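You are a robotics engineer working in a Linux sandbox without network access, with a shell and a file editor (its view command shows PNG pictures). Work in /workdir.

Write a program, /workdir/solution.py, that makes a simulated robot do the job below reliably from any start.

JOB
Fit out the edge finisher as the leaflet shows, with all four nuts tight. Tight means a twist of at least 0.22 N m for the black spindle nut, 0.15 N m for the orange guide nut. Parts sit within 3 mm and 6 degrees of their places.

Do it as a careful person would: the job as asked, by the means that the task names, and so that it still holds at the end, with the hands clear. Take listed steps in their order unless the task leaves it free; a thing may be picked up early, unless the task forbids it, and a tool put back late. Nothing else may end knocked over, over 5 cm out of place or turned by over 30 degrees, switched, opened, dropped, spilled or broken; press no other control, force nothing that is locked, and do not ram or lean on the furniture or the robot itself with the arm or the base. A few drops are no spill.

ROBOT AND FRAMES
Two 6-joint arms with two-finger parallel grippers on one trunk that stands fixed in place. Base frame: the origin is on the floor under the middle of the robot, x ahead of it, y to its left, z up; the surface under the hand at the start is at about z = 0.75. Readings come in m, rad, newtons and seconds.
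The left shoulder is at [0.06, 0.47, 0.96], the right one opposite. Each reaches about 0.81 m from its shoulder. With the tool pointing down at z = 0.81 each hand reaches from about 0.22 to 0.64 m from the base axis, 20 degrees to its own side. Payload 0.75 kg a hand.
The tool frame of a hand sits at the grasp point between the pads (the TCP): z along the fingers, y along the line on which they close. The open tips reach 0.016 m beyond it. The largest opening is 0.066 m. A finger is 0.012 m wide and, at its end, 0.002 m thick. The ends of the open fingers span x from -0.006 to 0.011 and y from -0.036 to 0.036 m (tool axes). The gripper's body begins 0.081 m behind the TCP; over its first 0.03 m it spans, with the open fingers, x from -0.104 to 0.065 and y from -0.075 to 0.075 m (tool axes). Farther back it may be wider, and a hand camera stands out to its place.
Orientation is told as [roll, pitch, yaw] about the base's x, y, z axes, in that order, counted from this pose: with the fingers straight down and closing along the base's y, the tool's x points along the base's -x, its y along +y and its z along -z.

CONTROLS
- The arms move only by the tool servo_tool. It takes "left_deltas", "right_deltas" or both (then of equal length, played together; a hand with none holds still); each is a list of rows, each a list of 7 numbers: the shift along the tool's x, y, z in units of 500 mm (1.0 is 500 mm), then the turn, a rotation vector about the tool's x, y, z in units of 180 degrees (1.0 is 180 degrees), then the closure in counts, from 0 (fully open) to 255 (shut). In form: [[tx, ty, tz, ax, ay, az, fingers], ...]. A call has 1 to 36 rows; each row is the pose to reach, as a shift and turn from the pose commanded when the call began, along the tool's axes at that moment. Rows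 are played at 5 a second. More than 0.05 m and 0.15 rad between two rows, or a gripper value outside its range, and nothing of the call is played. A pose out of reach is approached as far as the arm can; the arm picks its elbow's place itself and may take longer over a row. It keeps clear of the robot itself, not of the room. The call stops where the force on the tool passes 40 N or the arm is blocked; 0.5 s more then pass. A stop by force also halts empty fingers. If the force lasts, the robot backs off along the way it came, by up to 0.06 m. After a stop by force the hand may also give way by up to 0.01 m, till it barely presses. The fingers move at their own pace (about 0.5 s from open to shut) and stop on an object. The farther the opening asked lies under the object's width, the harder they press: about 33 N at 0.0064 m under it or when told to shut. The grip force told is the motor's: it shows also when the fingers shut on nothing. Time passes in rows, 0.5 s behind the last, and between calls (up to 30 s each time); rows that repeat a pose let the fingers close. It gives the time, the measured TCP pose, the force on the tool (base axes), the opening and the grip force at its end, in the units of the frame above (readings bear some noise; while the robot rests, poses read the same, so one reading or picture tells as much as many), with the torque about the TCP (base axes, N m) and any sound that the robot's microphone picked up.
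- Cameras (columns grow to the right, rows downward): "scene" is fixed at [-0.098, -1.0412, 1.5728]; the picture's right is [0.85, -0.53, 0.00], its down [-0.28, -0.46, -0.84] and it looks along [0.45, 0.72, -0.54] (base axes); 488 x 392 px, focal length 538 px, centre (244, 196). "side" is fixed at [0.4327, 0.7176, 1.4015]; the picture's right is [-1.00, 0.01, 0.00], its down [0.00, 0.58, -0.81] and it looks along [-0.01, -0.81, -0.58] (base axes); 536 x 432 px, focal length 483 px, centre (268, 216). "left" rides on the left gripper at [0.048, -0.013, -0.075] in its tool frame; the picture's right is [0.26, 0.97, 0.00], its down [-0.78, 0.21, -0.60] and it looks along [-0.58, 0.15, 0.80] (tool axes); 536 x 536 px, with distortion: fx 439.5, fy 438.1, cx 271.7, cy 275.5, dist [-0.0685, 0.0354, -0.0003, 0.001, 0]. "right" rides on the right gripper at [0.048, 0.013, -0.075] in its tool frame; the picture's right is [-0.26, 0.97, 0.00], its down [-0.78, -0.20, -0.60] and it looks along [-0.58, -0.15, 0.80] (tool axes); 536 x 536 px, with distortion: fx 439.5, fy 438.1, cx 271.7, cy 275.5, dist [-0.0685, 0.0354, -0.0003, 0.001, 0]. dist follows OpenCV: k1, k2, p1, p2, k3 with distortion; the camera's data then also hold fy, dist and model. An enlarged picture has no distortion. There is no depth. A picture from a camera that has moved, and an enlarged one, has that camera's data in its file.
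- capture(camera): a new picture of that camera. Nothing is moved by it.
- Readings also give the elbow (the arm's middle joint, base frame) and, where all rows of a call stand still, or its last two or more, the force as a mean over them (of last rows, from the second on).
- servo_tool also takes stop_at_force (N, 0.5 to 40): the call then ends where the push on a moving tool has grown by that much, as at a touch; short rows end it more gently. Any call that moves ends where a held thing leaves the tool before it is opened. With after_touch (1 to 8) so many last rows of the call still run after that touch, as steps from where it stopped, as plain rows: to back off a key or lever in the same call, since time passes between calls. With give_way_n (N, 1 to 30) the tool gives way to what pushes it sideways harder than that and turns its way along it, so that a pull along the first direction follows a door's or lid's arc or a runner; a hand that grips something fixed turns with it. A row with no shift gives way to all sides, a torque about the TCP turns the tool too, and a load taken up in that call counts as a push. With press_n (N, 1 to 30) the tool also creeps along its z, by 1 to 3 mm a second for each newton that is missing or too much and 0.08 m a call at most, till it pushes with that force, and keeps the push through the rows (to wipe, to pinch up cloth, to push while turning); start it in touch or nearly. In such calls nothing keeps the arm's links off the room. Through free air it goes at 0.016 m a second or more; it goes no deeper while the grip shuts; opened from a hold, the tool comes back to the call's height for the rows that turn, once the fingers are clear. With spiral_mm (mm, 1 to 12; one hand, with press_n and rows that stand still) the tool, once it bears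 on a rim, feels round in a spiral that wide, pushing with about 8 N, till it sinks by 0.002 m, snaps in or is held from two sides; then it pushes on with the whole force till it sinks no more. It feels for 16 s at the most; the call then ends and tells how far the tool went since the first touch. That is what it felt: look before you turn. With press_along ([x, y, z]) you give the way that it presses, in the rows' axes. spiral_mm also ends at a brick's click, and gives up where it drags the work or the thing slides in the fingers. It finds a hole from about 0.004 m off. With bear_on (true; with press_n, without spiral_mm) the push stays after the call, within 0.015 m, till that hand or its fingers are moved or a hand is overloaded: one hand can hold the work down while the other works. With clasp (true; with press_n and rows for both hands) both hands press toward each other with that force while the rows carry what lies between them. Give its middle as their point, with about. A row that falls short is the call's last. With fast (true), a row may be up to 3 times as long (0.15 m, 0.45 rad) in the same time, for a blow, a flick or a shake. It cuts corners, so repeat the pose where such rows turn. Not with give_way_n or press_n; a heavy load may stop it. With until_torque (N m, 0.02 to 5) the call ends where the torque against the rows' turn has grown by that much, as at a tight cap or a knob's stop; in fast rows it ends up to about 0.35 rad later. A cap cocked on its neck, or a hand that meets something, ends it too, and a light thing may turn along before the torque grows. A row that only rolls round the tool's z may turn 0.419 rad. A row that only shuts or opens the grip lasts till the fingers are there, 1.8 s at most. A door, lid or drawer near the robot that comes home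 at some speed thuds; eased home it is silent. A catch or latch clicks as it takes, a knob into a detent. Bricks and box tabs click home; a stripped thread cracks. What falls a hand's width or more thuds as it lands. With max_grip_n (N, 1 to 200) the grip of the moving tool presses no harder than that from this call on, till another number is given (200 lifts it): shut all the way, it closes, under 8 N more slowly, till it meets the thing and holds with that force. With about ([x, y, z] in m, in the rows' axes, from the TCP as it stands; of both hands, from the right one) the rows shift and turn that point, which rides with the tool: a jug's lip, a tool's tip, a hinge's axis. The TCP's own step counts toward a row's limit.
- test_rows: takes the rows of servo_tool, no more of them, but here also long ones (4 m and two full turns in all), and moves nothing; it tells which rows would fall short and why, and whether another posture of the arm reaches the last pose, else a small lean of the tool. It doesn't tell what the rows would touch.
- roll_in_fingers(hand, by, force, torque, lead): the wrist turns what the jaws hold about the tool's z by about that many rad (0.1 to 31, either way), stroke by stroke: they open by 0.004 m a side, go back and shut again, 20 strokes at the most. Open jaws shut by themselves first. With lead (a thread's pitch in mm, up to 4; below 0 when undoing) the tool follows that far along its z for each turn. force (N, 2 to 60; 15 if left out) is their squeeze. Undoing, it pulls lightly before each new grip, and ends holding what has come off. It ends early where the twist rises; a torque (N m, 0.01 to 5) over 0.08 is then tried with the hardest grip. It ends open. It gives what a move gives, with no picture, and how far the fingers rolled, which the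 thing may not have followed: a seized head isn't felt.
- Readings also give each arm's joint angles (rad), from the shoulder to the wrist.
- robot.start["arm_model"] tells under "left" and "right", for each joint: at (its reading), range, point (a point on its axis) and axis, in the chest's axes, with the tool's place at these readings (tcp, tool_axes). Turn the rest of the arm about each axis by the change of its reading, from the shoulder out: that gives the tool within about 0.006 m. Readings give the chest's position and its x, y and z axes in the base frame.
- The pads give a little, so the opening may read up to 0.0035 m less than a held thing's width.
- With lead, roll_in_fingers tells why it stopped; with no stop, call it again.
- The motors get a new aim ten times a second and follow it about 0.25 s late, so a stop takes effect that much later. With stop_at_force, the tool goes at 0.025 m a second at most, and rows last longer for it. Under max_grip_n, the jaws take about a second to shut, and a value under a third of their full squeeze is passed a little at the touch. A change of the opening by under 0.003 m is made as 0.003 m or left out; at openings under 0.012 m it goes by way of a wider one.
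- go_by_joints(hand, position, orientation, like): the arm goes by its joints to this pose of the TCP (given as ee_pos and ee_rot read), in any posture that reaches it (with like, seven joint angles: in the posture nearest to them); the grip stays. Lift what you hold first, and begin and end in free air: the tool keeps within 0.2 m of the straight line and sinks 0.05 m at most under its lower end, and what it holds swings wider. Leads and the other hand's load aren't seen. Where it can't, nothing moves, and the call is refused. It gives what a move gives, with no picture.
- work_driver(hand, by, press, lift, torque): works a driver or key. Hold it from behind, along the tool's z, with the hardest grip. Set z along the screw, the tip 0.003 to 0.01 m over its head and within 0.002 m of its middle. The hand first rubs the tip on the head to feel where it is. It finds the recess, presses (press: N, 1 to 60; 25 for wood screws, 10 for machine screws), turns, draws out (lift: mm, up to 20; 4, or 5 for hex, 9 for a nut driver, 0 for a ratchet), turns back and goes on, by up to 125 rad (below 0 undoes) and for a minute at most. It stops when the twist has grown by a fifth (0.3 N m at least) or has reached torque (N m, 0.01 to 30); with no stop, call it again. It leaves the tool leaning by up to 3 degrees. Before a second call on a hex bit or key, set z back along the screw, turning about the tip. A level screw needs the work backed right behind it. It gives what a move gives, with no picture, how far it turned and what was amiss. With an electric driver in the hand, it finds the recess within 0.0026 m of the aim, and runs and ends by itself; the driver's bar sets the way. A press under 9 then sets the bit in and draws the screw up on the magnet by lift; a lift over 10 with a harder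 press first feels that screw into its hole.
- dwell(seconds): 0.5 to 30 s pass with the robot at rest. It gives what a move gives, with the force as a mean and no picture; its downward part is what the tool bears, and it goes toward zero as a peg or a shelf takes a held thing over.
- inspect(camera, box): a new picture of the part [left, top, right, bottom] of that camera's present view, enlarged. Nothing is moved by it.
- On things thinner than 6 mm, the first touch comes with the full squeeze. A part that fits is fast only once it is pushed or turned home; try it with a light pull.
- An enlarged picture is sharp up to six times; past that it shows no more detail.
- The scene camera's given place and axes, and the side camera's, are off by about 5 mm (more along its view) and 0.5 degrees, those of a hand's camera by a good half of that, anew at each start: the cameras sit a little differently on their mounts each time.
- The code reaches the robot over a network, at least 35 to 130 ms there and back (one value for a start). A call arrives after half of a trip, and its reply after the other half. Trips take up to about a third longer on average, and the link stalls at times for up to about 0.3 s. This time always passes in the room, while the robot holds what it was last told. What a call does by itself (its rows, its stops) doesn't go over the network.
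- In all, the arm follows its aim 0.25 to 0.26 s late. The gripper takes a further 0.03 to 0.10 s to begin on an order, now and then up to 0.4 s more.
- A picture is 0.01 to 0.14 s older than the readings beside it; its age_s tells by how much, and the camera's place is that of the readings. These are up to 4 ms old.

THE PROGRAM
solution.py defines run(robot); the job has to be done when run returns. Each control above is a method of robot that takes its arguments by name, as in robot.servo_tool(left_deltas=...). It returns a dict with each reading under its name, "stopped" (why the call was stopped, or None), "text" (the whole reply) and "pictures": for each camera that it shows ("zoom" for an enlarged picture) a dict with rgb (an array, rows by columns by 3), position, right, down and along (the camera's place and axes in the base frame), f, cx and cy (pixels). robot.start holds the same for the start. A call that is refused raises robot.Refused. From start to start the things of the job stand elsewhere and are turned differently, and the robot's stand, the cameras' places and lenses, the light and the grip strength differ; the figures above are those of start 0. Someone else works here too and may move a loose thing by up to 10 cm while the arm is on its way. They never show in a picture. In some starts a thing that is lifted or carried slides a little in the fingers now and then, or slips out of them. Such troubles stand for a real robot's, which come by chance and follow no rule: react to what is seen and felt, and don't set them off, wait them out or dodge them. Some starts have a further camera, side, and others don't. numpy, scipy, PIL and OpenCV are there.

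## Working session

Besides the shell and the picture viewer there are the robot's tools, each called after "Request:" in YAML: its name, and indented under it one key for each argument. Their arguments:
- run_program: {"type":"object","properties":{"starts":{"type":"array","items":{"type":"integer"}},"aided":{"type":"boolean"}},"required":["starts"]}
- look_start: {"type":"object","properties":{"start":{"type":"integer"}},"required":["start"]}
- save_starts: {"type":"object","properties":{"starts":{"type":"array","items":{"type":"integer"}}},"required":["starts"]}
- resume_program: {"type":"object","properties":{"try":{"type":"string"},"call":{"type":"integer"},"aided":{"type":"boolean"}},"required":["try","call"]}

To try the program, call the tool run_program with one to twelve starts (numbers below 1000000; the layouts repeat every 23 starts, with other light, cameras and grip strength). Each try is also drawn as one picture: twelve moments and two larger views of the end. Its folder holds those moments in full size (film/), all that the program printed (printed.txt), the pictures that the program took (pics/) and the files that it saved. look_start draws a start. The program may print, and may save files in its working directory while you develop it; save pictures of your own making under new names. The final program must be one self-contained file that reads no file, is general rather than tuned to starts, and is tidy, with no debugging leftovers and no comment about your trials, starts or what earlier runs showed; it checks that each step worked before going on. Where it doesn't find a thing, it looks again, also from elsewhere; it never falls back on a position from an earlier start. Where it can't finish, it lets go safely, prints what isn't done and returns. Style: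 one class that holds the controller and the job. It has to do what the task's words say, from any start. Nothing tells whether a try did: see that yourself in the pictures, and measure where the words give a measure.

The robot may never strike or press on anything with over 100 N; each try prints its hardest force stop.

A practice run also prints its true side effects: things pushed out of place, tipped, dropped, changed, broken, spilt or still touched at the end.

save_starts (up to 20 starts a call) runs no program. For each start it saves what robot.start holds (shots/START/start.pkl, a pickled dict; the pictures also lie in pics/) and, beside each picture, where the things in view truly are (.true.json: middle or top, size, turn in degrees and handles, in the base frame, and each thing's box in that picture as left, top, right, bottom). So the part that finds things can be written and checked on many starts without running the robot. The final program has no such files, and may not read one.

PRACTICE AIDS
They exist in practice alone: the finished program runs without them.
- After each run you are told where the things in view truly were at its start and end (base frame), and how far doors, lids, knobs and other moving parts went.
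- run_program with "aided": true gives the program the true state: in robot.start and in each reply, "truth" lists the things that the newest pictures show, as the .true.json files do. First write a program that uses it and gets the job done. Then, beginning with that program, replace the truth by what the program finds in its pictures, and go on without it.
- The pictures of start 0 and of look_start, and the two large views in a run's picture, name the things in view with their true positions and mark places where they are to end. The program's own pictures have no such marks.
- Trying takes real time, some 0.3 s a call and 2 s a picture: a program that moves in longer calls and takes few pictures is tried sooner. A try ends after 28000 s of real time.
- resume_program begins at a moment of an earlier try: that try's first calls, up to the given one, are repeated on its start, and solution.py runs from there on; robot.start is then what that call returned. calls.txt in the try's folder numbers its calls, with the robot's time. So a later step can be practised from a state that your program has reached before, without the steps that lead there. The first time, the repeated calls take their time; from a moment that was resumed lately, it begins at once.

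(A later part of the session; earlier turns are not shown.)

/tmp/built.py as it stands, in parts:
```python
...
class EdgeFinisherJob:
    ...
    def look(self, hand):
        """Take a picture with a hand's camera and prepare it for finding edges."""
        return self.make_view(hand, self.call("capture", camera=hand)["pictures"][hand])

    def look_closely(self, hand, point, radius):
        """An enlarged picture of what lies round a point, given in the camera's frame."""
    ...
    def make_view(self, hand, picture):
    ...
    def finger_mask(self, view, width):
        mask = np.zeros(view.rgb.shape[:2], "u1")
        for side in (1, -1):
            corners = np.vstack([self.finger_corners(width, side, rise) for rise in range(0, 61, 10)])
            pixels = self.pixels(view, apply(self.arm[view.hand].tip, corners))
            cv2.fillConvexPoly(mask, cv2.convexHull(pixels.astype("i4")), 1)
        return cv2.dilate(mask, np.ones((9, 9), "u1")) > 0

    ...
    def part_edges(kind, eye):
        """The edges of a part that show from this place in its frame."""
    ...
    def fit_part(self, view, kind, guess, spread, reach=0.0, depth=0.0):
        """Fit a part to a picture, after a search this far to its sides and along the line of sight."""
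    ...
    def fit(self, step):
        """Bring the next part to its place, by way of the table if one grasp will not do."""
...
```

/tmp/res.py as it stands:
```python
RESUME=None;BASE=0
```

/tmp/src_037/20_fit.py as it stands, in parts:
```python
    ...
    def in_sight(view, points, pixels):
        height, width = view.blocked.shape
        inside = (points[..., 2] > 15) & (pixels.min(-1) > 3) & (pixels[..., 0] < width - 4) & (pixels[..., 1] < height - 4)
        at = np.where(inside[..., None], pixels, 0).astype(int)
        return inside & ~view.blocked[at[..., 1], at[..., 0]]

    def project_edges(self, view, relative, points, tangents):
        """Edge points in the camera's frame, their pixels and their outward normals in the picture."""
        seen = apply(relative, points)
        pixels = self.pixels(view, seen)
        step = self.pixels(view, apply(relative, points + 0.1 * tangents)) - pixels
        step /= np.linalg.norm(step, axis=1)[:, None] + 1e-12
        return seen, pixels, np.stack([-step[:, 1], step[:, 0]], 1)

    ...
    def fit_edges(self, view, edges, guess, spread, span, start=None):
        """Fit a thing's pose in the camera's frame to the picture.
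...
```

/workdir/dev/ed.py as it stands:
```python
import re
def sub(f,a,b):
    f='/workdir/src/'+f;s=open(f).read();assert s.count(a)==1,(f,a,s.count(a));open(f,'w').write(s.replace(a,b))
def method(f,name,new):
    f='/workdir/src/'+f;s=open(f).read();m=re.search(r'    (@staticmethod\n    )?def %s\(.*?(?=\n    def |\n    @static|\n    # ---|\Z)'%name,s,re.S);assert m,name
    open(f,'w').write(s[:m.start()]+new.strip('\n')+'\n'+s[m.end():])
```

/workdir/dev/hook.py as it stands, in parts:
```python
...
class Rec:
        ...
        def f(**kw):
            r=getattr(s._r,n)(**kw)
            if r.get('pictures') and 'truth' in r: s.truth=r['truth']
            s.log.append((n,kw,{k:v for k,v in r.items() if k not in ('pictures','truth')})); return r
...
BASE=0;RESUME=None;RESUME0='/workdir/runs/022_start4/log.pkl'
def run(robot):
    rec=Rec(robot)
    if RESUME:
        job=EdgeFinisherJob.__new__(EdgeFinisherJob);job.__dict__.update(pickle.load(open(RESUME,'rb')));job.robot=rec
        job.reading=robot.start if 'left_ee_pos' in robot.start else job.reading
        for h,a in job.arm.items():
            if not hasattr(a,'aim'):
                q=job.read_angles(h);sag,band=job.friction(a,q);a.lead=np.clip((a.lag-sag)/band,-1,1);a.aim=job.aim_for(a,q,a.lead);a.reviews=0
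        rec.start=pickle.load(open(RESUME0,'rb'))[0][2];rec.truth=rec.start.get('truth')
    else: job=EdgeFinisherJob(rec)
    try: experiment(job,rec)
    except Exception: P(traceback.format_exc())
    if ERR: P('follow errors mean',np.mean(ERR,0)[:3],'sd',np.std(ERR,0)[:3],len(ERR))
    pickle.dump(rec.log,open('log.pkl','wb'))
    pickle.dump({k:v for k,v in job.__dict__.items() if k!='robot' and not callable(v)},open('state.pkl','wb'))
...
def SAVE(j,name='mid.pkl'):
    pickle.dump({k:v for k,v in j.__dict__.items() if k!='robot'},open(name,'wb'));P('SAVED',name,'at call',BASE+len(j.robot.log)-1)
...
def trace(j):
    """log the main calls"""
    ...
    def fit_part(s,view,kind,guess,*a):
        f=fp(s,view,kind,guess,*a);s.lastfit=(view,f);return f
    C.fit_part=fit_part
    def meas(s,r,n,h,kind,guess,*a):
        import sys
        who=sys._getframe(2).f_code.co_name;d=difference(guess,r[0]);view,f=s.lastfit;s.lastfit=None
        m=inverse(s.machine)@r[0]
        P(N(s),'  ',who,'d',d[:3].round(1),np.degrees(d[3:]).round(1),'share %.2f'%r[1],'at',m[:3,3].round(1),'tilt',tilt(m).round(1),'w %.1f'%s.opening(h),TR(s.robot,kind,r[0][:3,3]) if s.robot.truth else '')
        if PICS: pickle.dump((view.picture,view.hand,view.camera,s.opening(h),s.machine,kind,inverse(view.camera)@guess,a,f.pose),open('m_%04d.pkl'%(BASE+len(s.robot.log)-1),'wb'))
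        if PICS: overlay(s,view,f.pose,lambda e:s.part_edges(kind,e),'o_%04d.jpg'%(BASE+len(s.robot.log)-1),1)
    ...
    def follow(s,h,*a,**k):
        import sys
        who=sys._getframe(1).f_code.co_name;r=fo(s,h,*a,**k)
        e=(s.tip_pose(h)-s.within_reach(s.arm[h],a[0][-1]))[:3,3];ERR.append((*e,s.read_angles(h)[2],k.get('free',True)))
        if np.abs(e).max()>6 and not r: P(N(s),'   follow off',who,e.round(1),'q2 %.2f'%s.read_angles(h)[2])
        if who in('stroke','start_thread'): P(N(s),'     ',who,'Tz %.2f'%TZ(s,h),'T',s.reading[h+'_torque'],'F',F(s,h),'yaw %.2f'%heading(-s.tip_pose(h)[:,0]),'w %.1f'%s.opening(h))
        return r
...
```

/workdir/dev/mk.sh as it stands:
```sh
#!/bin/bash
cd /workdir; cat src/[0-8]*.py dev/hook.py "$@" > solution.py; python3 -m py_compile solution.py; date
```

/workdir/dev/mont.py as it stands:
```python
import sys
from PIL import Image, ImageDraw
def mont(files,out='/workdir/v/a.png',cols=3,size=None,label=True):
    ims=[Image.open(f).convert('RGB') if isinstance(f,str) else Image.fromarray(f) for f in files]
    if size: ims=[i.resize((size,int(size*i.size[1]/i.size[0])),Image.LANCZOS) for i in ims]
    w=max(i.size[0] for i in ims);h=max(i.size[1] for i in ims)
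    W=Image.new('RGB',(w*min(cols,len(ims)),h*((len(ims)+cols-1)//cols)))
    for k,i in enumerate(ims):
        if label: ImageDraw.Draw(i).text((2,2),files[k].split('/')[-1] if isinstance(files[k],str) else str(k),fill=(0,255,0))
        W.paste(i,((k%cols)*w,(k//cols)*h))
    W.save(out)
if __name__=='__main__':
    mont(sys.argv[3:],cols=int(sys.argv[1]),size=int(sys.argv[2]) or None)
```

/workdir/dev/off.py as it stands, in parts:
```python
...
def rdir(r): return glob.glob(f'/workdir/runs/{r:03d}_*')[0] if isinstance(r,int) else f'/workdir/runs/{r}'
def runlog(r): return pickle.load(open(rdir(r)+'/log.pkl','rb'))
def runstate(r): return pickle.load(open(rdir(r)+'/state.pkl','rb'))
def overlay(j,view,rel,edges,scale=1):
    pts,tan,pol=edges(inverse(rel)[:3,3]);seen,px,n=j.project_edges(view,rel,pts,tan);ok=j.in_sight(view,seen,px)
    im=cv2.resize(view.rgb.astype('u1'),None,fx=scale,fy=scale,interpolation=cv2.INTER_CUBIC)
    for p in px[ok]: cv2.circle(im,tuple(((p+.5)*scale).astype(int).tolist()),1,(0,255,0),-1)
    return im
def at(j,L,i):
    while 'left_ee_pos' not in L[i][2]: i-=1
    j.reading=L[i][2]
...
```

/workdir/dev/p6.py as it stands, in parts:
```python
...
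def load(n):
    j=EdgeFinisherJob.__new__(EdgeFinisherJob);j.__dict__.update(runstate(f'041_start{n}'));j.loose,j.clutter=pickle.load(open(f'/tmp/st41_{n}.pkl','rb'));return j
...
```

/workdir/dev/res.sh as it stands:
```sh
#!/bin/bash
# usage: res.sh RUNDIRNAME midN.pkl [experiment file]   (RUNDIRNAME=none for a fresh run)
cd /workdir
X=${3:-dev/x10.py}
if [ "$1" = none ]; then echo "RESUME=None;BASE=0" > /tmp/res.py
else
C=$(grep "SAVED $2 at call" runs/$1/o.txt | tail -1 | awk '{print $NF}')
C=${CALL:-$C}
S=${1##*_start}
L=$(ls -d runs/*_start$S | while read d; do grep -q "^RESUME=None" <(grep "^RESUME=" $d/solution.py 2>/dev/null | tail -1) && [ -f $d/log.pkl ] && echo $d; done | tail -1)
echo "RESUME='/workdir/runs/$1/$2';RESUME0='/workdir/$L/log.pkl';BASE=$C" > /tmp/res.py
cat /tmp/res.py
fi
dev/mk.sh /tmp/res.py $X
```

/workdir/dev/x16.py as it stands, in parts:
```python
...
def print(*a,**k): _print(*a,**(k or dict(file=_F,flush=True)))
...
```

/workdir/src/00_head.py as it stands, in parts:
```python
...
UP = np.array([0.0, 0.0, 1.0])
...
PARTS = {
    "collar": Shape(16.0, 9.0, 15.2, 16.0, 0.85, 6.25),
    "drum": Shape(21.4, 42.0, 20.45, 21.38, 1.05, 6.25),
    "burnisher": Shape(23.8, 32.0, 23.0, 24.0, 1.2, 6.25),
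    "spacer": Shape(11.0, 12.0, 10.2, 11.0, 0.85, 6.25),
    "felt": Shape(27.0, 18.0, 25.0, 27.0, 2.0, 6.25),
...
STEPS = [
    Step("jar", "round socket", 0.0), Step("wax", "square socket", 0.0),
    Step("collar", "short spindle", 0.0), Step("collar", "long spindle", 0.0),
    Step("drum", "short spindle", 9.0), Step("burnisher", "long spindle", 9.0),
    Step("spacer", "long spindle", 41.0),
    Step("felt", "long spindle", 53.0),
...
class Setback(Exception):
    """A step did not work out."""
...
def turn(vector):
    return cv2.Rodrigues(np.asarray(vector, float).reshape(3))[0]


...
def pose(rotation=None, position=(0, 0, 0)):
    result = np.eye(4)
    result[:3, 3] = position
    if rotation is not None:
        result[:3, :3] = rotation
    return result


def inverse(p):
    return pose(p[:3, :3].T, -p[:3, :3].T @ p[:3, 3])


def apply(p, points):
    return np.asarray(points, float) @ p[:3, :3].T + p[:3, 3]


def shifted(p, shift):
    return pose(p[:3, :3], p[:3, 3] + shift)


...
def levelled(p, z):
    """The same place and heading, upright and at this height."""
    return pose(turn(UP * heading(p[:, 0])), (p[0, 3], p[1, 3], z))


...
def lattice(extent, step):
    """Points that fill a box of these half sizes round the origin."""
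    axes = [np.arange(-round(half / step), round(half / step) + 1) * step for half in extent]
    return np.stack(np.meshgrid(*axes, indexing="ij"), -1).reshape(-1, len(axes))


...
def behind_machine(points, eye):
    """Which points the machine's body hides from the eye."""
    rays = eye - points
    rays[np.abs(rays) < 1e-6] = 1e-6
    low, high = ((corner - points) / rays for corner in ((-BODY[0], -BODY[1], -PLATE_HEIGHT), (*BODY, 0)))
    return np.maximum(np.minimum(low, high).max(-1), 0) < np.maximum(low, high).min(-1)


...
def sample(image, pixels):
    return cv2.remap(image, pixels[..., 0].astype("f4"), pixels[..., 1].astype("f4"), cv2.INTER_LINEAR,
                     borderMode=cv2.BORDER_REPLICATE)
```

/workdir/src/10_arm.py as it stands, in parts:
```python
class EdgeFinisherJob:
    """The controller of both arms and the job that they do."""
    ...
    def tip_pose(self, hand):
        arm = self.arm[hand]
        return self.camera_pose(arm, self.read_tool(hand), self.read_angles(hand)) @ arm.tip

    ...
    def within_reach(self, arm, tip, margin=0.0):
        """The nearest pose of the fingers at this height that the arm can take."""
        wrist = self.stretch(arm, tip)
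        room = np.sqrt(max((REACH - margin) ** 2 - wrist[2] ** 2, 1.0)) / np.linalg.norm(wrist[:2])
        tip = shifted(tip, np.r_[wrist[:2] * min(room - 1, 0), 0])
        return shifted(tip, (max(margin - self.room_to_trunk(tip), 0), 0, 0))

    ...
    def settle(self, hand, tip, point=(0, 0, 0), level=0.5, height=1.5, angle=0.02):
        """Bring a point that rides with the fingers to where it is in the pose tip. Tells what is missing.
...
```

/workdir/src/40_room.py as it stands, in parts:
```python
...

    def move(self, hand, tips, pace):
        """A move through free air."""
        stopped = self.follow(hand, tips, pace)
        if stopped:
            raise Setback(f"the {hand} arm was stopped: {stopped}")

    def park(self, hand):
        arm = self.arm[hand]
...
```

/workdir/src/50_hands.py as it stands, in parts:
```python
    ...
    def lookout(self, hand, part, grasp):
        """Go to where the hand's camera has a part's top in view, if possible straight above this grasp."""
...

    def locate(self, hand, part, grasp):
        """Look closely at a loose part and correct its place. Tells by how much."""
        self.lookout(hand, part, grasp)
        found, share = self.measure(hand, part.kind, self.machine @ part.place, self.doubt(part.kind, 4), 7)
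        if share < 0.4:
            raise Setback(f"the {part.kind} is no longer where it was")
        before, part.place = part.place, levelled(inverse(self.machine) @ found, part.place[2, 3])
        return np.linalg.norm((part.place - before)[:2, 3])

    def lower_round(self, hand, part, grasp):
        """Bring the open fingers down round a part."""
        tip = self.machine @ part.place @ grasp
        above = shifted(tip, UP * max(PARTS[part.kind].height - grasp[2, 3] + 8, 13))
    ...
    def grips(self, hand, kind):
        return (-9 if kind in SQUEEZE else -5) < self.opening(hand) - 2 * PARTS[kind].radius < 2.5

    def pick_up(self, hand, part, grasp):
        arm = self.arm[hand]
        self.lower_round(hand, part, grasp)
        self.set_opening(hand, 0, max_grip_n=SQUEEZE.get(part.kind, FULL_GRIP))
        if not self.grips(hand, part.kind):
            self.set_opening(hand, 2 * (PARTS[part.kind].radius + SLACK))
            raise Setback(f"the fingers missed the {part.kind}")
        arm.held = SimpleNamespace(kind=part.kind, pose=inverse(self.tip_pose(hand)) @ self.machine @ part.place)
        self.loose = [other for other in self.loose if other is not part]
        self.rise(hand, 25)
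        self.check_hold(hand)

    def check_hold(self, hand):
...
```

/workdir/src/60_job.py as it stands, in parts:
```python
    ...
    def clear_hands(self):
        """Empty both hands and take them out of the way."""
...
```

```bash
cd /workdir/dev; ls ../runs/043_start1/*.pkl ../runs/043_start10/m_*.pkl | tr '\n' ' '; cat > m1.py <<'EOF'
from off import *
def getm(name,k):
    j=EdgeFinisherJob.__new__(EdgeFinisherJob);j.__dict__.update(runstate(name));L=runlog(name);j.robot=SimpleNamespace(start=L[0][2] if 'pictures' in L[0][2] else None)
    pic,hand,cam,w,mach,kind,guess,a,fp=pickle.load(open(rdir(name)+'/m_%04d.pkl'%k,'rb'))
    at(j,L,min(k,len(L)-1));v=j.make_view(hand,pic);v.camera=cam;v.blocked=j.finger_mask(v,w);j.machine=mach
    return j,v,kind,guess,a
def show(j,v,kind,f,tag=''):
    m=inverse(j.machine)@v.camera@f.pose;print('  ',tag,'share %.2f sup %.0f'%(f.share,f.support),m[:3,3].round(1),np.degrees(m[:2,2]).round(1))
    return overlay(j,v,f.pose,lambda e:j.part_edges(kind,e))
if __name__=='__main__':
  ims=[]
  for name,k in (('043_start0',101),('043_start0',173),('043_start1',160),('043_start1',165),('043_start10',187),('043_start10',191)):
    j,v,kind,guess,a=getm(name,k);print(name,k,kind,a)
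    ims.append(show(j,v,kind,j.fit_part(v,kind,guess,*a),'as is'))
    show(j,v,kind,j.fit_part(v,kind,guess,[4,4,2,.06,.06,.001],a[1],2),'mid')
    ims.append(show(j,v,kind,j.fit_part(v,kind,guess,[8,8,8,.1,.1,.001],8,7),'loose'))
  ims=[cv2.resize(i,(400,400)) for i in ims]
  cv2.imwrite('/workdir/v/a.png',np.vstack([np.hstack(ims[i:i+4]) for i in (0,4,8)])[...,::-1])
EOF
python3 m1.py
```

```text
../runs/043_start1/log.pkl ../runs/043_start1/m_0102.pkl ../runs/043_start1/m_0149.pkl ../runs/043_start1/m_0160.pkl ../runs/043_start1/m_0161.pkl ../runs/043_start1/m_0165.pkl ../runs/043_start1/m_0166.pkl ../runs/043_start1/mid.pkl ../runs/043_start1/state.pkl ../runs/043_start10/m_0097.pkl ../runs/043_start10/m_0182.pkl ../runs/043_start10/m_0187.pkl ../runs/043_start10/m_0191.pkl ../runs/043_start10/m_0192.pkl ../runs/043_start10/m_0194.pkl ../runs/043_start10/m_0195.pkl 043_start0 101 collar ([4, 4, 0.05, 0.001, 0.001, 0.0008], 7)
   as is share 0.38 sup 64 [134.8  40.2 -52. ] [ 0.1 -0.1]
   mid share 0.84 sup 139 [133.5  39.8 -51. ] [ 2.  -3.5]
   loose share 0.84 sup 139 [133.5  39.8 -50.9] [ 2.  -3.5]
043_start0 173 collar ([4, 4, 0.05, 0.001, 0.001, 0.0008], 7)
   as is share 0.37 sup 51 [134.7  40.  -52. ] [ 0.1 -0. ]
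   mid share 0.82 sup 110 [133.6  39.9 -51.1] [ 2.  -3.4]
   loose share 0.82 sup 110 [133.6  39.9 -51.1] [ 2.  -3.4]
043_start1 160 jar ([3, 3, 3, 0.02, 0.02, 0.0002], 3, 2)
   as is share 0.35 sup 37 [121.3 124.2 -30.6] [0.5 0.7]
   mid share 0.37 sup 37 [119.6 124.  -29.3] [-0.4  2.2]
   loose share 0.42 sup 42 [120.3 123.8 -29.7] [-0.6  2.6]
043_start1 165 jar ([3, 3, 3, 0.02, 0.02, 0.0002], 3, 2)
   as is share 0.36 sup 37 [-166.8   77.6  -32.9] [1.6 0.8]
   mid share 0.37 sup 37 [-166.8   77.5  -32.9] [1.7 0.9]
   loose share 0.49 sup 48 [-168.5   77.3  -32.1] [4.8 4.4]
043_start10 187 jar ([3, 3, 3, 0.02, 0.02, 0.0002], 3, 2)
   as is share 0.47 sup 43 [110.8  -2.  -27.8] [-0.4 -1.4]
   mid share 0.47 sup 43 [110.8  -2.  -27.8] [-0.4 -1.4]
   loose share 0.47 sup 43 [110.8  -2.  -27.8] [-0.4 -1.4]
043_start10 191 jar ([3, 3, 3, 0.02, 0.02, 0.0002], 3, 2)
   as is share 0.38 sup 40 [-204.7  103.   -34.3] [ 1.1 -1.6]
   mid share 0.38 sup 39 [-204.7  103.1  -34.3] [ 1.1 -1.7]
   loose share 0.37 sup 38 [-204.7  103.   -34.3] [ 1.2 -1.5]
```

View /workdir/v/a.png

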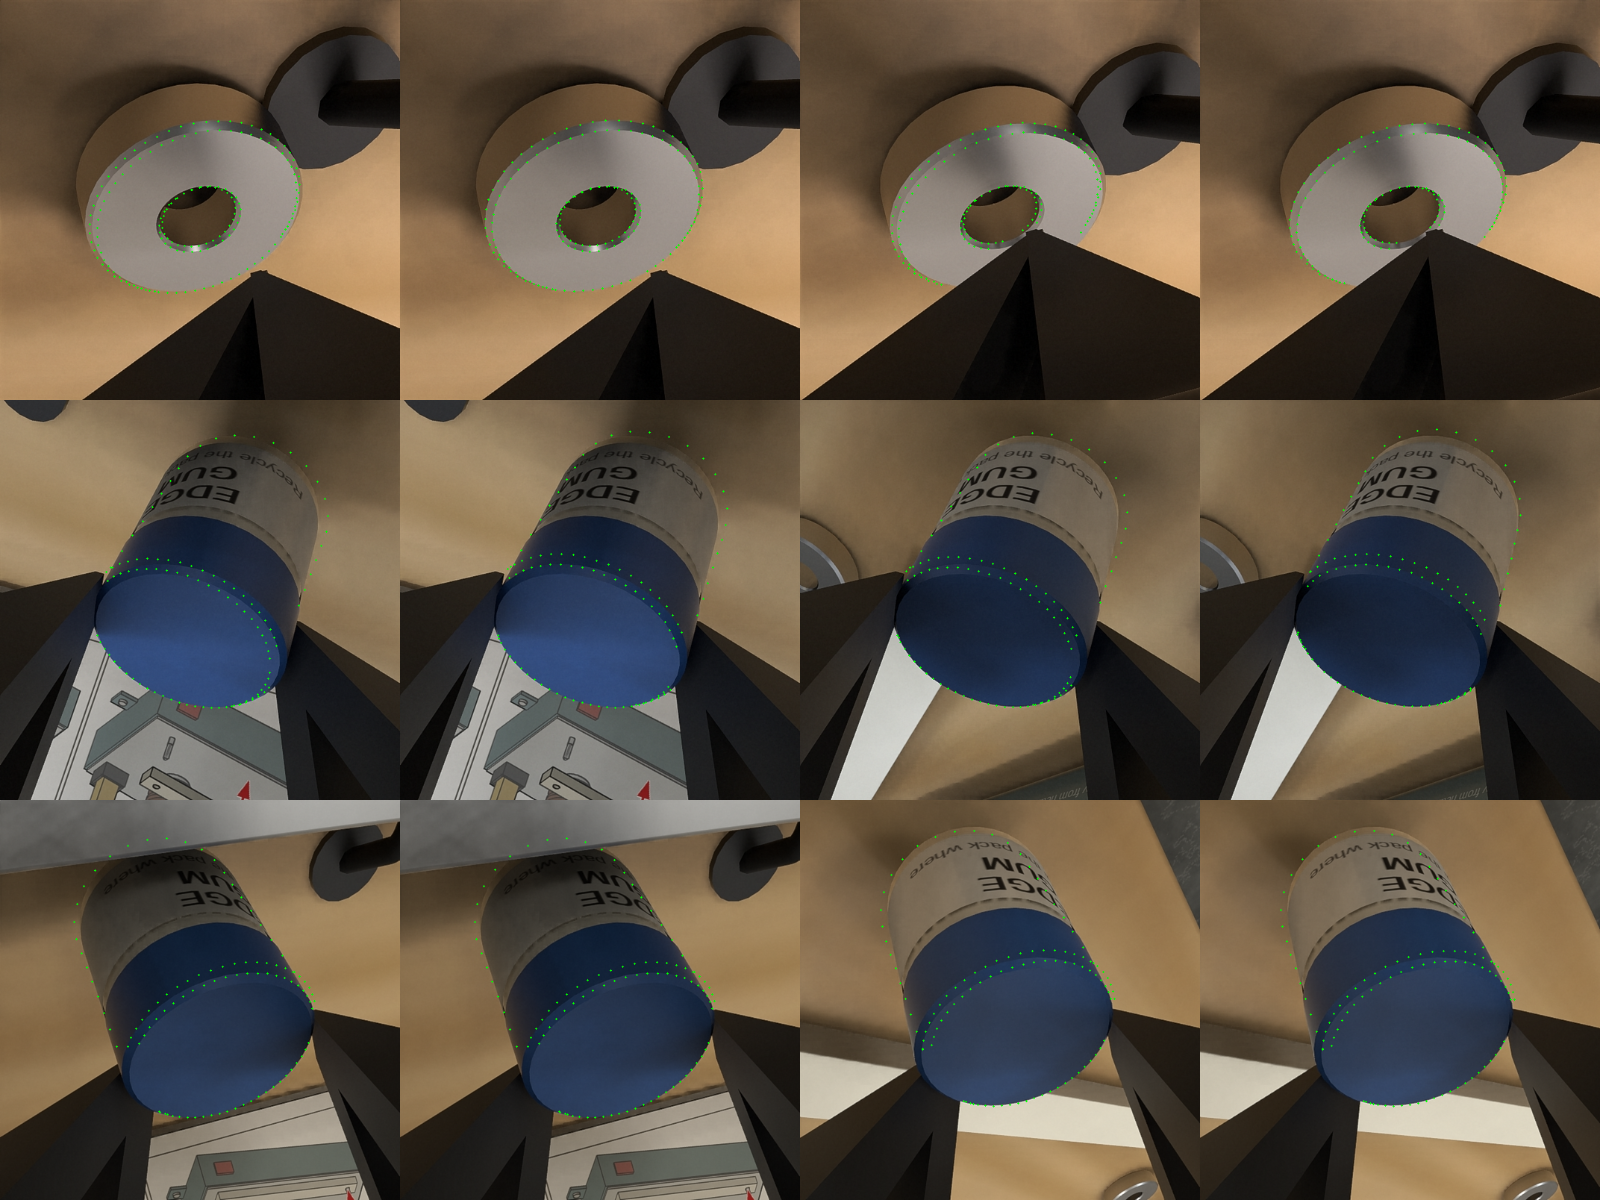

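```bash
cd /workdir/dev; cat > e_tmp.py <<'EOF'
from ed import *
method('30_parts.py','fit_part','''
    def fit_part(self, view, kind, guess, spread, reach, depth=0.0):
        """Fit a part to a picture, after a search this far to its sides and along the line of sight, and over its tilts."""
        def edges(eye):
            points, tangents, polarity = self.part_edges(kind, eye)
            shows = ~behind_machine(apply(place, points) + 2 * UP, apply(place, eye))
            return points[shows], tangents[shows], polarity[shows]

        place, top = inverse(self.machine) @ view.camera @ guess, UP * PARTS[kind].height
        if len(edges(inverse(guess)[:3, 3])[0]) < 20:
            return SimpleNamespace(pose=guess, support=0.0, share=0.0)
        scale, eye = view.picture["f"] / guess[2, 3], inverse(guess)[:3, 3] - top
        step = max(1.5 / scale, reach / 18)
        contrasts, starts = self.contrasts(view, 0.7 * step * scale), []
        for tilt in lattice((1.6 * spread[3], 1.6 * spread[4], 0), 0.08):
            for nearer in lattice([depth], 2.0):
                tilted = guess @ pose(turn(tilt), top - turn(tilt) @ top + nearer * eye / np.linalg.norm(eye))
                shifts = lattice((reach, reach, 0), step)
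                scores = self.seek(view, contrasts, edges, tilted, shifts)
                starts.append((scores.max(), tilted @ pose(None, shifts[scores.argmax()])))
        starts.sort(key=lambda start: -start[0])
        return max((self.fit_edges(view, edges, guess, spread, 5, start) for _, start in starts[:8]), key=lambda fit: fit.support)
''')
method('20_fit.py','seek','''
    @staticmethod
    def contrasts(view, grain):
        """Products of the picture's slopes at this grain, from which the contrast across any direction follows."""
        smooth = cv2.GaussianBlur(view.channels[..., 1:], (0, 0), grain)
        across, down = (cv2.Sobel(smooth, cv2.CV_32F, *order) * (grain / 4) for order in ((1, 0), (0, 1)))
        return np.dstack([(across * across).sum(2), 2 * (across * down).sum(2), (down * down).sum(2)])

    def seek(self, view, contrasts, edges, guess, shifts):
        """Score shifts of a thing, given in its own axes, by the contrast across its edges."""
        points, tangents, _ = edges(inverse(guess)[:3, 3])
        seen, _, normals = self.project_edges(view, guess, points, tangents)
        seen = seen + (shifts @ guess[:3, :3].T)[:, None]
        pixels = self.pixels(view, seen)
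        squares = np.stack([normals[:, 0] ** 2, normals[:, 0] * normals[:, 1], normals[:, 1] ** 2], 1)
        contrast = np.sqrt(np.maximum((sample(contrasts, pixels) * squares).sum(2), 0))
        return np.where(self.in_sight(view, seen, pixels), contrast / (contrast + 12), 0.15).mean(1)
''')
EOF
python3 e_tmp.py; grep -n "fit_part(\|self.measure(\|self.seek(" ../src/*.py; sed -i 's/\[8,8,8,.1,.1,.001\],8,7/[4,4,4,.1,.1,.001],4,4/' m1.py; time python3 m1.py; cat ../runs/03[5-9]*/o.txt ../runs/040*/o.txt | grep -E "check_hold|locate|gauge" | awk '{for(i=1;i<=NF;i++) if($i=="share") print $2, int($(i+1)*20)/20}' | sort | uniq -c
```

```text
../src/30_parts.py:28:    def fit_part(self, view, kind, guess, spread, reach, depth=0.0):
../src/30_parts.py:45:                scores = self.seek(view, contrasts, edges, tilted, shifts)
../src/35_survey.py:99:        fits = [(self.fit_part(view, part.kind, guess, self.doubt(part.kind, 4), 5), view)
../src/50_hands.py:12:        fit = self.fit_part(view, kind, guess, spread, reach, depth)
../src/50_hands.py:46:        found, share = self.measure(hand, part.kind, self.machine @ part.place, self.doubt(part.kind, 4), 7)
../src/50_hands.py:87:            found, share = self.measure(hand, held.kind, self.tip_pose(hand) @ held.pose,
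../src/50_hands.py:174:        found, share = self.measure(hand, part.kind, self.machine @ part.place, [1, 1, 3, 0.005, 0.005, self.doubt(part.kind, 1)[5]], 3, 4)
043_start0 101 collar ([4, 4, 0.05, 0.001, 0.001, 0.0008], 7)
   as is share 0.38 sup 64 [134.8  40.2 -52. ] [ 0.1 -0.1]
   mid share 0.84 sup 139 [133.5  39.8 -50.9] [ 2.  -3.5]
      2 check_hold 0.55
      2 check_hold 0.6
     11 check_hold 0.75
     17 check_hold 0.8
     18 check_hold 0.85
      1 gauge 0.15
      4 gauge 0.65
     78 gauge 0.7
     90 gauge 0.75
     54 gauge 0.8
      4 gauge 0.85
      1 locate 0
      1 locate 0.05
      1 locate 0.65
      1 locate 0.7
      7 locate 0.75
     10 locate 0.8
     10 locate 0.85Traceback (most recent call last):
  File "/workdir/dev/m1.py", line 16, in <module>
    ims.append(show(j,v,kind,j.fit_part(v,kind,guess,[4,4,4,.1,.1,.001],4,4),'loose'))
                             ~~~~~~~~~~^^^^^^^^^^^^^^^^^^^^^^^^^^^^^^^^^^^^^
  File "/tmp/built.py", line 915, in fit_part
    scores = self.seek(view, contrasts, edges, tilted, shifts)
  File "/tmp/built.py", line 611, in seek
    contrast = np.sqrt(np.maximum((sample(contrasts, pixels) * squares).sum(2), 0))
                                   ~~~~~~^^^^^^^^^^^^^^^^^^^
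  File "/tmp/built.py", line 278, in sample
    return cv2.remap(image, pixels[..., 0].astype("f4"), pixels[..., 1].astype("f4"), cv2.INTER_LINEAR,
           ~~~~~~~~~^^^^^^^^^^^^^^^^^^^^^^^^^^^^^^^^^^^^^^^^^^^^^^^^^^^^^^^^^^^^^^^^^^^^^^^^^^^^^^^^^^^
                     borderMode=cv2.BORDER_REPLICATE)
                     ^^^^^^^^^^^^^^^^^^^^^^^^^^^^^^^^
cv2.error: OpenCV(4.12.0) /io/opencv/modules/imgproc/src/imgwarp.cpp:1703: error: (-215:Assertion failed) !_map1.empty() in function 'remap'


real	0m2.947s
user	0m3.064s
sys	0m0.197s
```

```bash
cd /workdir/dev; cat > e_tmp.py <<'EOF'
from ed import *
sub('30_parts.py','''shows = ~behind_machine(apply(place, points) + 2 * UP, apply(place, eye))''','''shows = ~behind_machine(apply(camera @ guess, points) + 2 * UP, camera[:3, 3])''')
sub('30_parts.py','''place, top = inverse(self.machine) @ view.camera @ guess, UP * PARTS[kind].height''','''camera, top = inverse(self.machine) @ view.camera, UP * PARTS[kind].height''')
EOF
python3 e_tmp.py; time python3 m1.py
```

```text
043_start0 101 collar ([4, 4, 0.05, 0.001, 0.001, 0.0008], 7)
   as is share 0.38 sup 64 [134.8  40.2 -52. ] [ 0.1 -0.1]
   mid share 0.84 sup 139 [133.5  39.8 -50.9] [ 2.  -3.5]
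   loose share 0.84 sup 139 [133.5  39.8 -50.9] [ 2.  -3.5]
043_start0 173 collar ([4, 4, 0.05, 0.001, 0.001, 0.0008], 7)
   as is share 0.37 sup 51 [134.7  40.  -52. ] [ 0.1 -0. ]
   mid share 0.82 sup 110 [133.6  39.9 -51.1] [ 2.1 -3.4]
   loose share 0.81 sup 110 [133.6  39.9 -51.1] [ 2.1 -3.4]
043_start1 160 jar ([3, 3, 3, 0.02, 0.02, 0.0002], 3, 2)
   as is share 0.35 sup 37 [121.3 124.2 -30.6] [0.5 0.7]
   mid share 0.71 sup 71 [121.7 122.4 -30.8] [0.6 5. ]
   loose share 0.73 sup 73 [122.  122.2 -30.9] [0.4 5.2]
043_start1 165 jar ([3, 3, 3, 0.02, 0.02, 0.0002], 3, 2)
   as is share 0.36 sup 37 [-166.8   77.6  -32.9] [1.6 0.8]
   mid share 0.69 sup 69 [-167.9   75.7  -33.5] [5.2 2.5]
   loose share 0.69 sup 69 [-168.    75.7  -33.5] [5.2 2.5]
043_start10 187 jar ([3, 3, 3, 0.02, 0.02, 0.0002], 3, 2)
   as is share 0.48 sup 43 [110.8  -2.  -27.8] [-0.4 -1.4]
   mid share 0.72 sup 63 [109.6  -1.3 -27.7] [ 2.6 -3.3]
   loose share 0.72 sup 63 [109.6  -1.3 -27.7] [ 2.6 -3.3]
043_start10 191 jar ([3, 3, 3, 0.02, 0.02, 0.0002], 3, 2)
   as is share 0.38 sup 40 [-204.7  103.   -34.3] [ 1.1 -1.6]
   mid share 0.68 sup 69 [-206.6  103.3  -34. ] [ 5.7 -2.7]
   loose share 0.68 sup 69 [-206.6  103.3  -34. ] [ 5.7 -2.7]
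real	0m31.589s
user	0m32.933s
sys	0m0.633s
```

View /workdir/v/a.png

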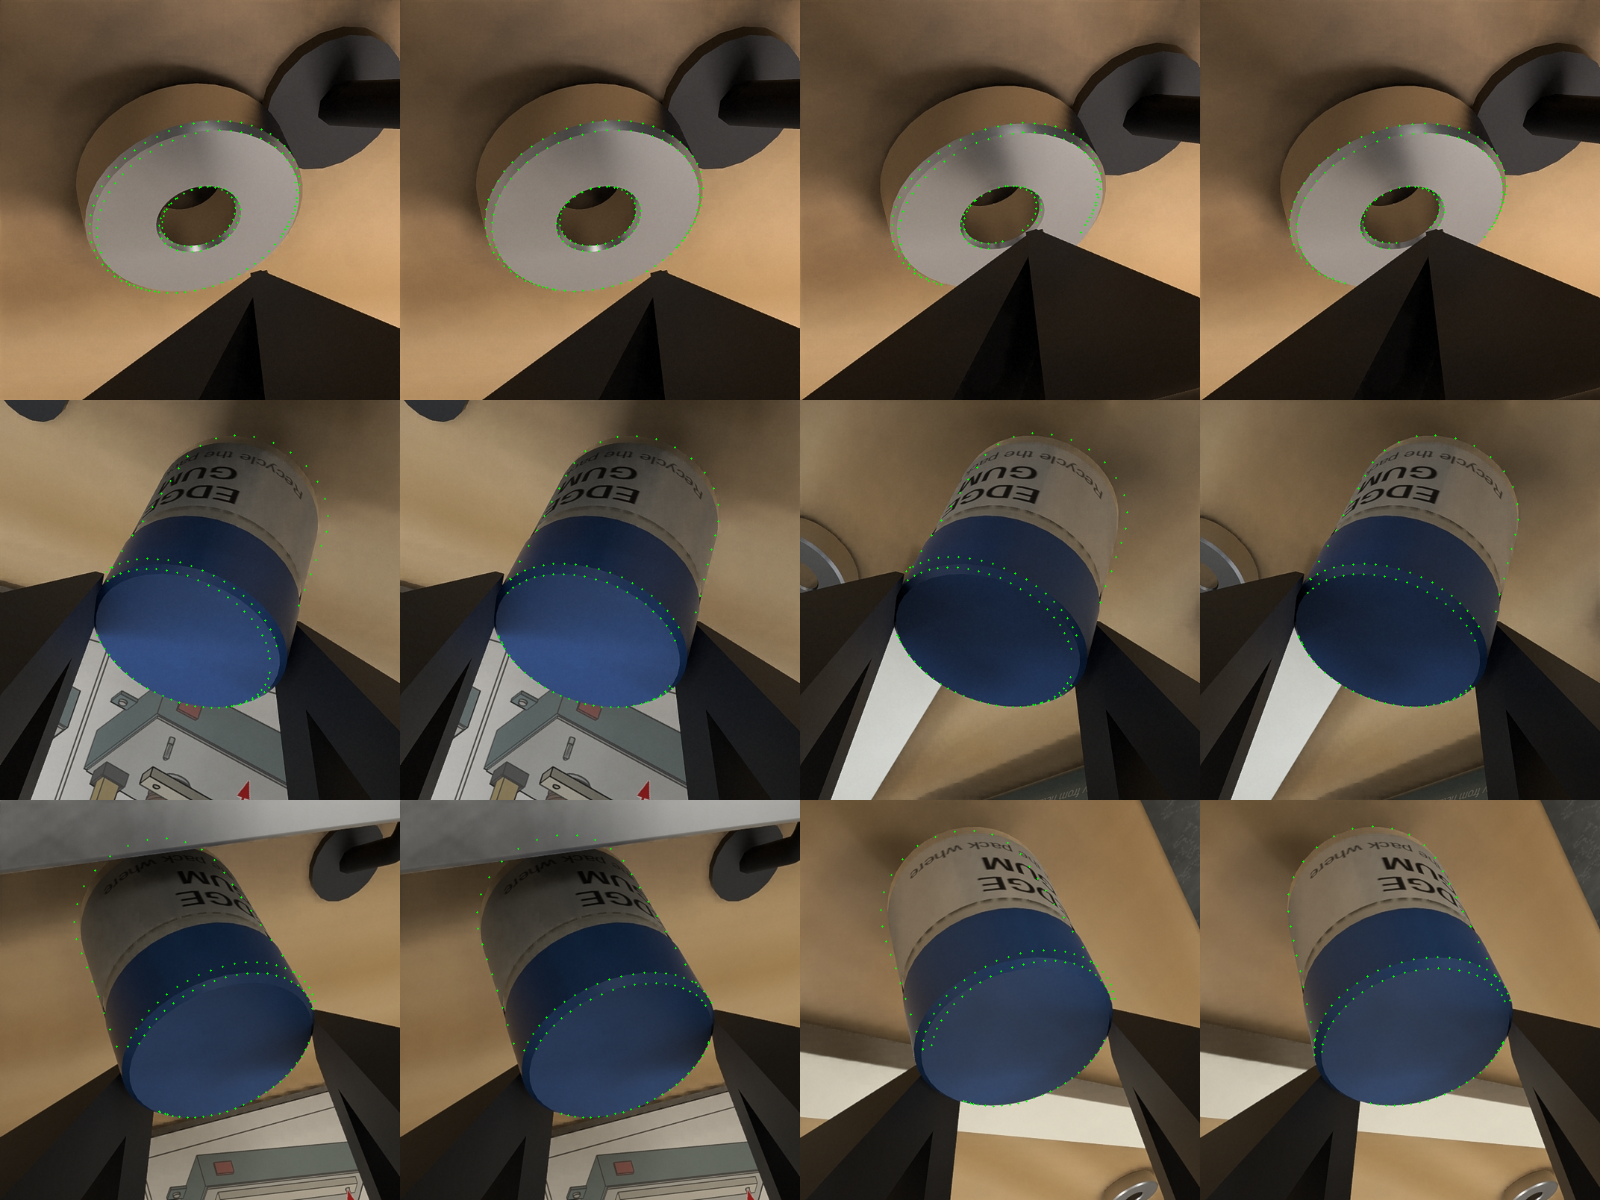

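```bash
cd /workdir/dev; cat > e_tmp.py <<'EOF'
from ed import *
method('50_hands.py','measure','''
    def measure(self, hand, kind, guess, *searches):
        """Fit a part, at about this pose in the world, in a close picture. Tells its pose and how well it fits.

        A search is a spread, a reach and a depth; the wider ones are made only where the first do not fit well.
        """
        shape = PARTS[kind]
        guess = self.arm[hand].tip @ inverse(self.tip_pose(hand)) @ guess
        if kind == "guide":
            view = self.look(hand)
        else:
            view = self.look_closely(hand, apply(guess, UP * 0.7 * shape.height), 1.2 * shape.radius + 0.3 * shape.height + 6)
        best = None
        for search in searches:
            fit = self.fit_part(view, kind, guess, *search)
            if best is None or fit.share > best.share + 0.08:
                best = fit
            if best.share > 0.62:
                break
        return view.camera @ best.pose, best.share
''')
method('35_survey.py','doubt','''
    @staticmethod
    def doubt(kind, sideways, height=0.05, tilt=0.001):
        """The spread for fitting a part; its turn about the upright shows only if it is not round."""
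        tilts = [tilt / 4 if kind == "guide" else tilt] * 2
        return [sideways, sideways, height, *tilts, {"wax": 0.05, "guide": 0.015}.get(kind, 0.0002) * min(sideways, 4)]
''')
method('50_hands.py','locate','''
    def locate(self, hand, part, grasp):
        """Look closely at a loose part, which may lie on something low, and correct its place. Tells by how much."""
        self.lookout(hand, part, grasp)
        found, share = self.measure(hand, part.kind, self.machine @ part.place,
                                    (self.doubt(part.kind, 4), 7), (self.doubt(part.kind, 4, 2, 0.06), 7, 2))
        if share < 0.42:
            raise Setback(f"the {part.kind} is no longer where it was")
        before, found = part.place, inverse(self.machine) @ found
        part.place = levelled(found, max(found[2, 3], before[2, 3]) if found[2, 2] < 0.9995 else before[2, 3])
        return np.linalg.norm((part.place - before)[:2, 3])
''')
method('50_hands.py','check_hold','''
    def check_hold(self, hand, roughly=False):
        """Make sure that the hand still has its part, and see how that sits in the fingers."""
        held = self.arm[hand].held
        if not self.grips(hand, held.kind):
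            raise Setback(f"the {held.kind} slipped out of the fingers")
        spin = self.doubt(held.kind, 1)[5]
        searches = [([reach] * 3 + [tilt, tilt, spin], reach, reach - 1) for reach, tilt in ((3, 0.02), (8, 0.03), (5, 0.1))]
        found, share = self.measure(hand, held.kind, self.tip_pose(hand) @ held.pose, *searches)
        if share > 0.45:
            held.pose = inverse(self.tip_pose(hand)) @ found
        elif not roughly:
            raise Setback(f"it does not show how the {held.kind} sits in the fingers")
''')
sub('50_hands.py','''        self.check_hold(hand)
        self.settle(hand, shifted(goal, UP * 8)''','''        self.check_hold(hand, roughly=True)
        self.settle(hand, shifted(goal, UP * 8)''')
sub('50_hands.py','''self.machine @ part.place, [1, 1, 3, 0.005, 0.005, self.doubt(part.kind, 1)[5]], 3, 4)''','''self.machine @ part.place, (self.doubt(part.kind, 1, 3, 0.005), 3, 4))''')
method('40_room.py','move','''
    def move(self, hand, tips, pace):
        """A move through free air."""
        stopped = self.follow(hand, tips, pace)
        if stopped or np.linalg.norm((self.tip_pose(hand) - self.within_reach(self.arm[hand], tips[-1]))[:3, 3]) > 35:
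            raise Setback(f"the {hand} arm did not get where it was sent ({stopped or 'out of reach'})")
''')
s=open('/workdir/src/60_job.py').read().rstrip('\n')+'''

    def run(self):
        done = 0
        try:
            self.get_ready()
            while done < len(STEPS):
                self.do_step(done)
                done += 1
        except (Setback, self.robot.Refused) as setback:
            print(f"Stopped: {setback}.")
        try:
            self.clear_hands()
        except (Setback, self.robot.Refused) as setback:
            print(f"The hands could not be cleared: {setback}.")
        for step in STEPS[done:]:
            print(f"Not done: the {step.kind} on the {step.site}.")
        if done == len(STEPS):
            print("The edge finisher is fitted out and its four nuts are tight.")
'''
open('/workdir/src/60_job.py','w').write(s)
open('/workdir/src/90_run.py','w').write('''

def run(robot):
    EdgeFinisherJob(robot).run()
''')
EOF
python3 e_tmp.py; sed -i 's/tilts = \[tilt \/ 4 if kind == "guide" else tilt\] \* 2/XX/' ../src/35_survey.py; python3 - <<'EOF'
from ed import *
sub('35_survey.py','''        XX
        return [sideways, sideways, height, *tilts, {"wax": 0.05, "guide": 0.015}.get(kind, 0.0002) * min(sideways, 4)]''','''        return [sideways, sideways, height, tilt, tilt, {"wax": 0.05, "guide": 0.015}.get(kind, 0.0002) * sideways]''')
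s=open('hook.py').read()
s=s.replace("f=fp(s,view,kind,guess,*a);s.lastfit=(view,f);return f","f=fp(s,view,kind,guess,*a);s.lastfit=(view,f);return f")
s=s.replace("view,f=s.lastfit;s.lastfit=None","view,f=s.lastfit;s.lastfit=None;f.pose=inverse(view.camera)@r[0]")
open('hook.py','w').write(s)
EOF
cat > x10.py <<'EOF'
_print=print
def print(*a,**k): _print(*a,**(k or dict(file=_F,flush=True)))
def experiment(j,rec):
    trace(j)
    C=EdgeFinisherJob;ds=C.do_step;gr=C.get_ready;n0=len(j.fitted)
    def do_step(s,i):
        if i<n0: return
        ds(s,i);SAVE(s,'mid%d.pkl'%len(s.fitted))
    def get_ready(s):
        if not RESUME: gr(s);SAVE(s)
    C.do_step=do_step;C.get_ready=get_ready
    j.run()
EOF
cd ..; dev/res.sh none x
```

```text
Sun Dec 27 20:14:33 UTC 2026
```

```bash
cd /workdir; df -h . | tail -1; du -sh runs; sed -i 's/if PICS: pickle.dump((view.picture/if PICS and r[1]<.6: pickle.dump((view.picture/' dev/hook.py; dev/res.sh none x
```

```text
/dev/vda        252G  5.9G   76G   8% /
4.2G	runs
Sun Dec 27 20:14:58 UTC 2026
```

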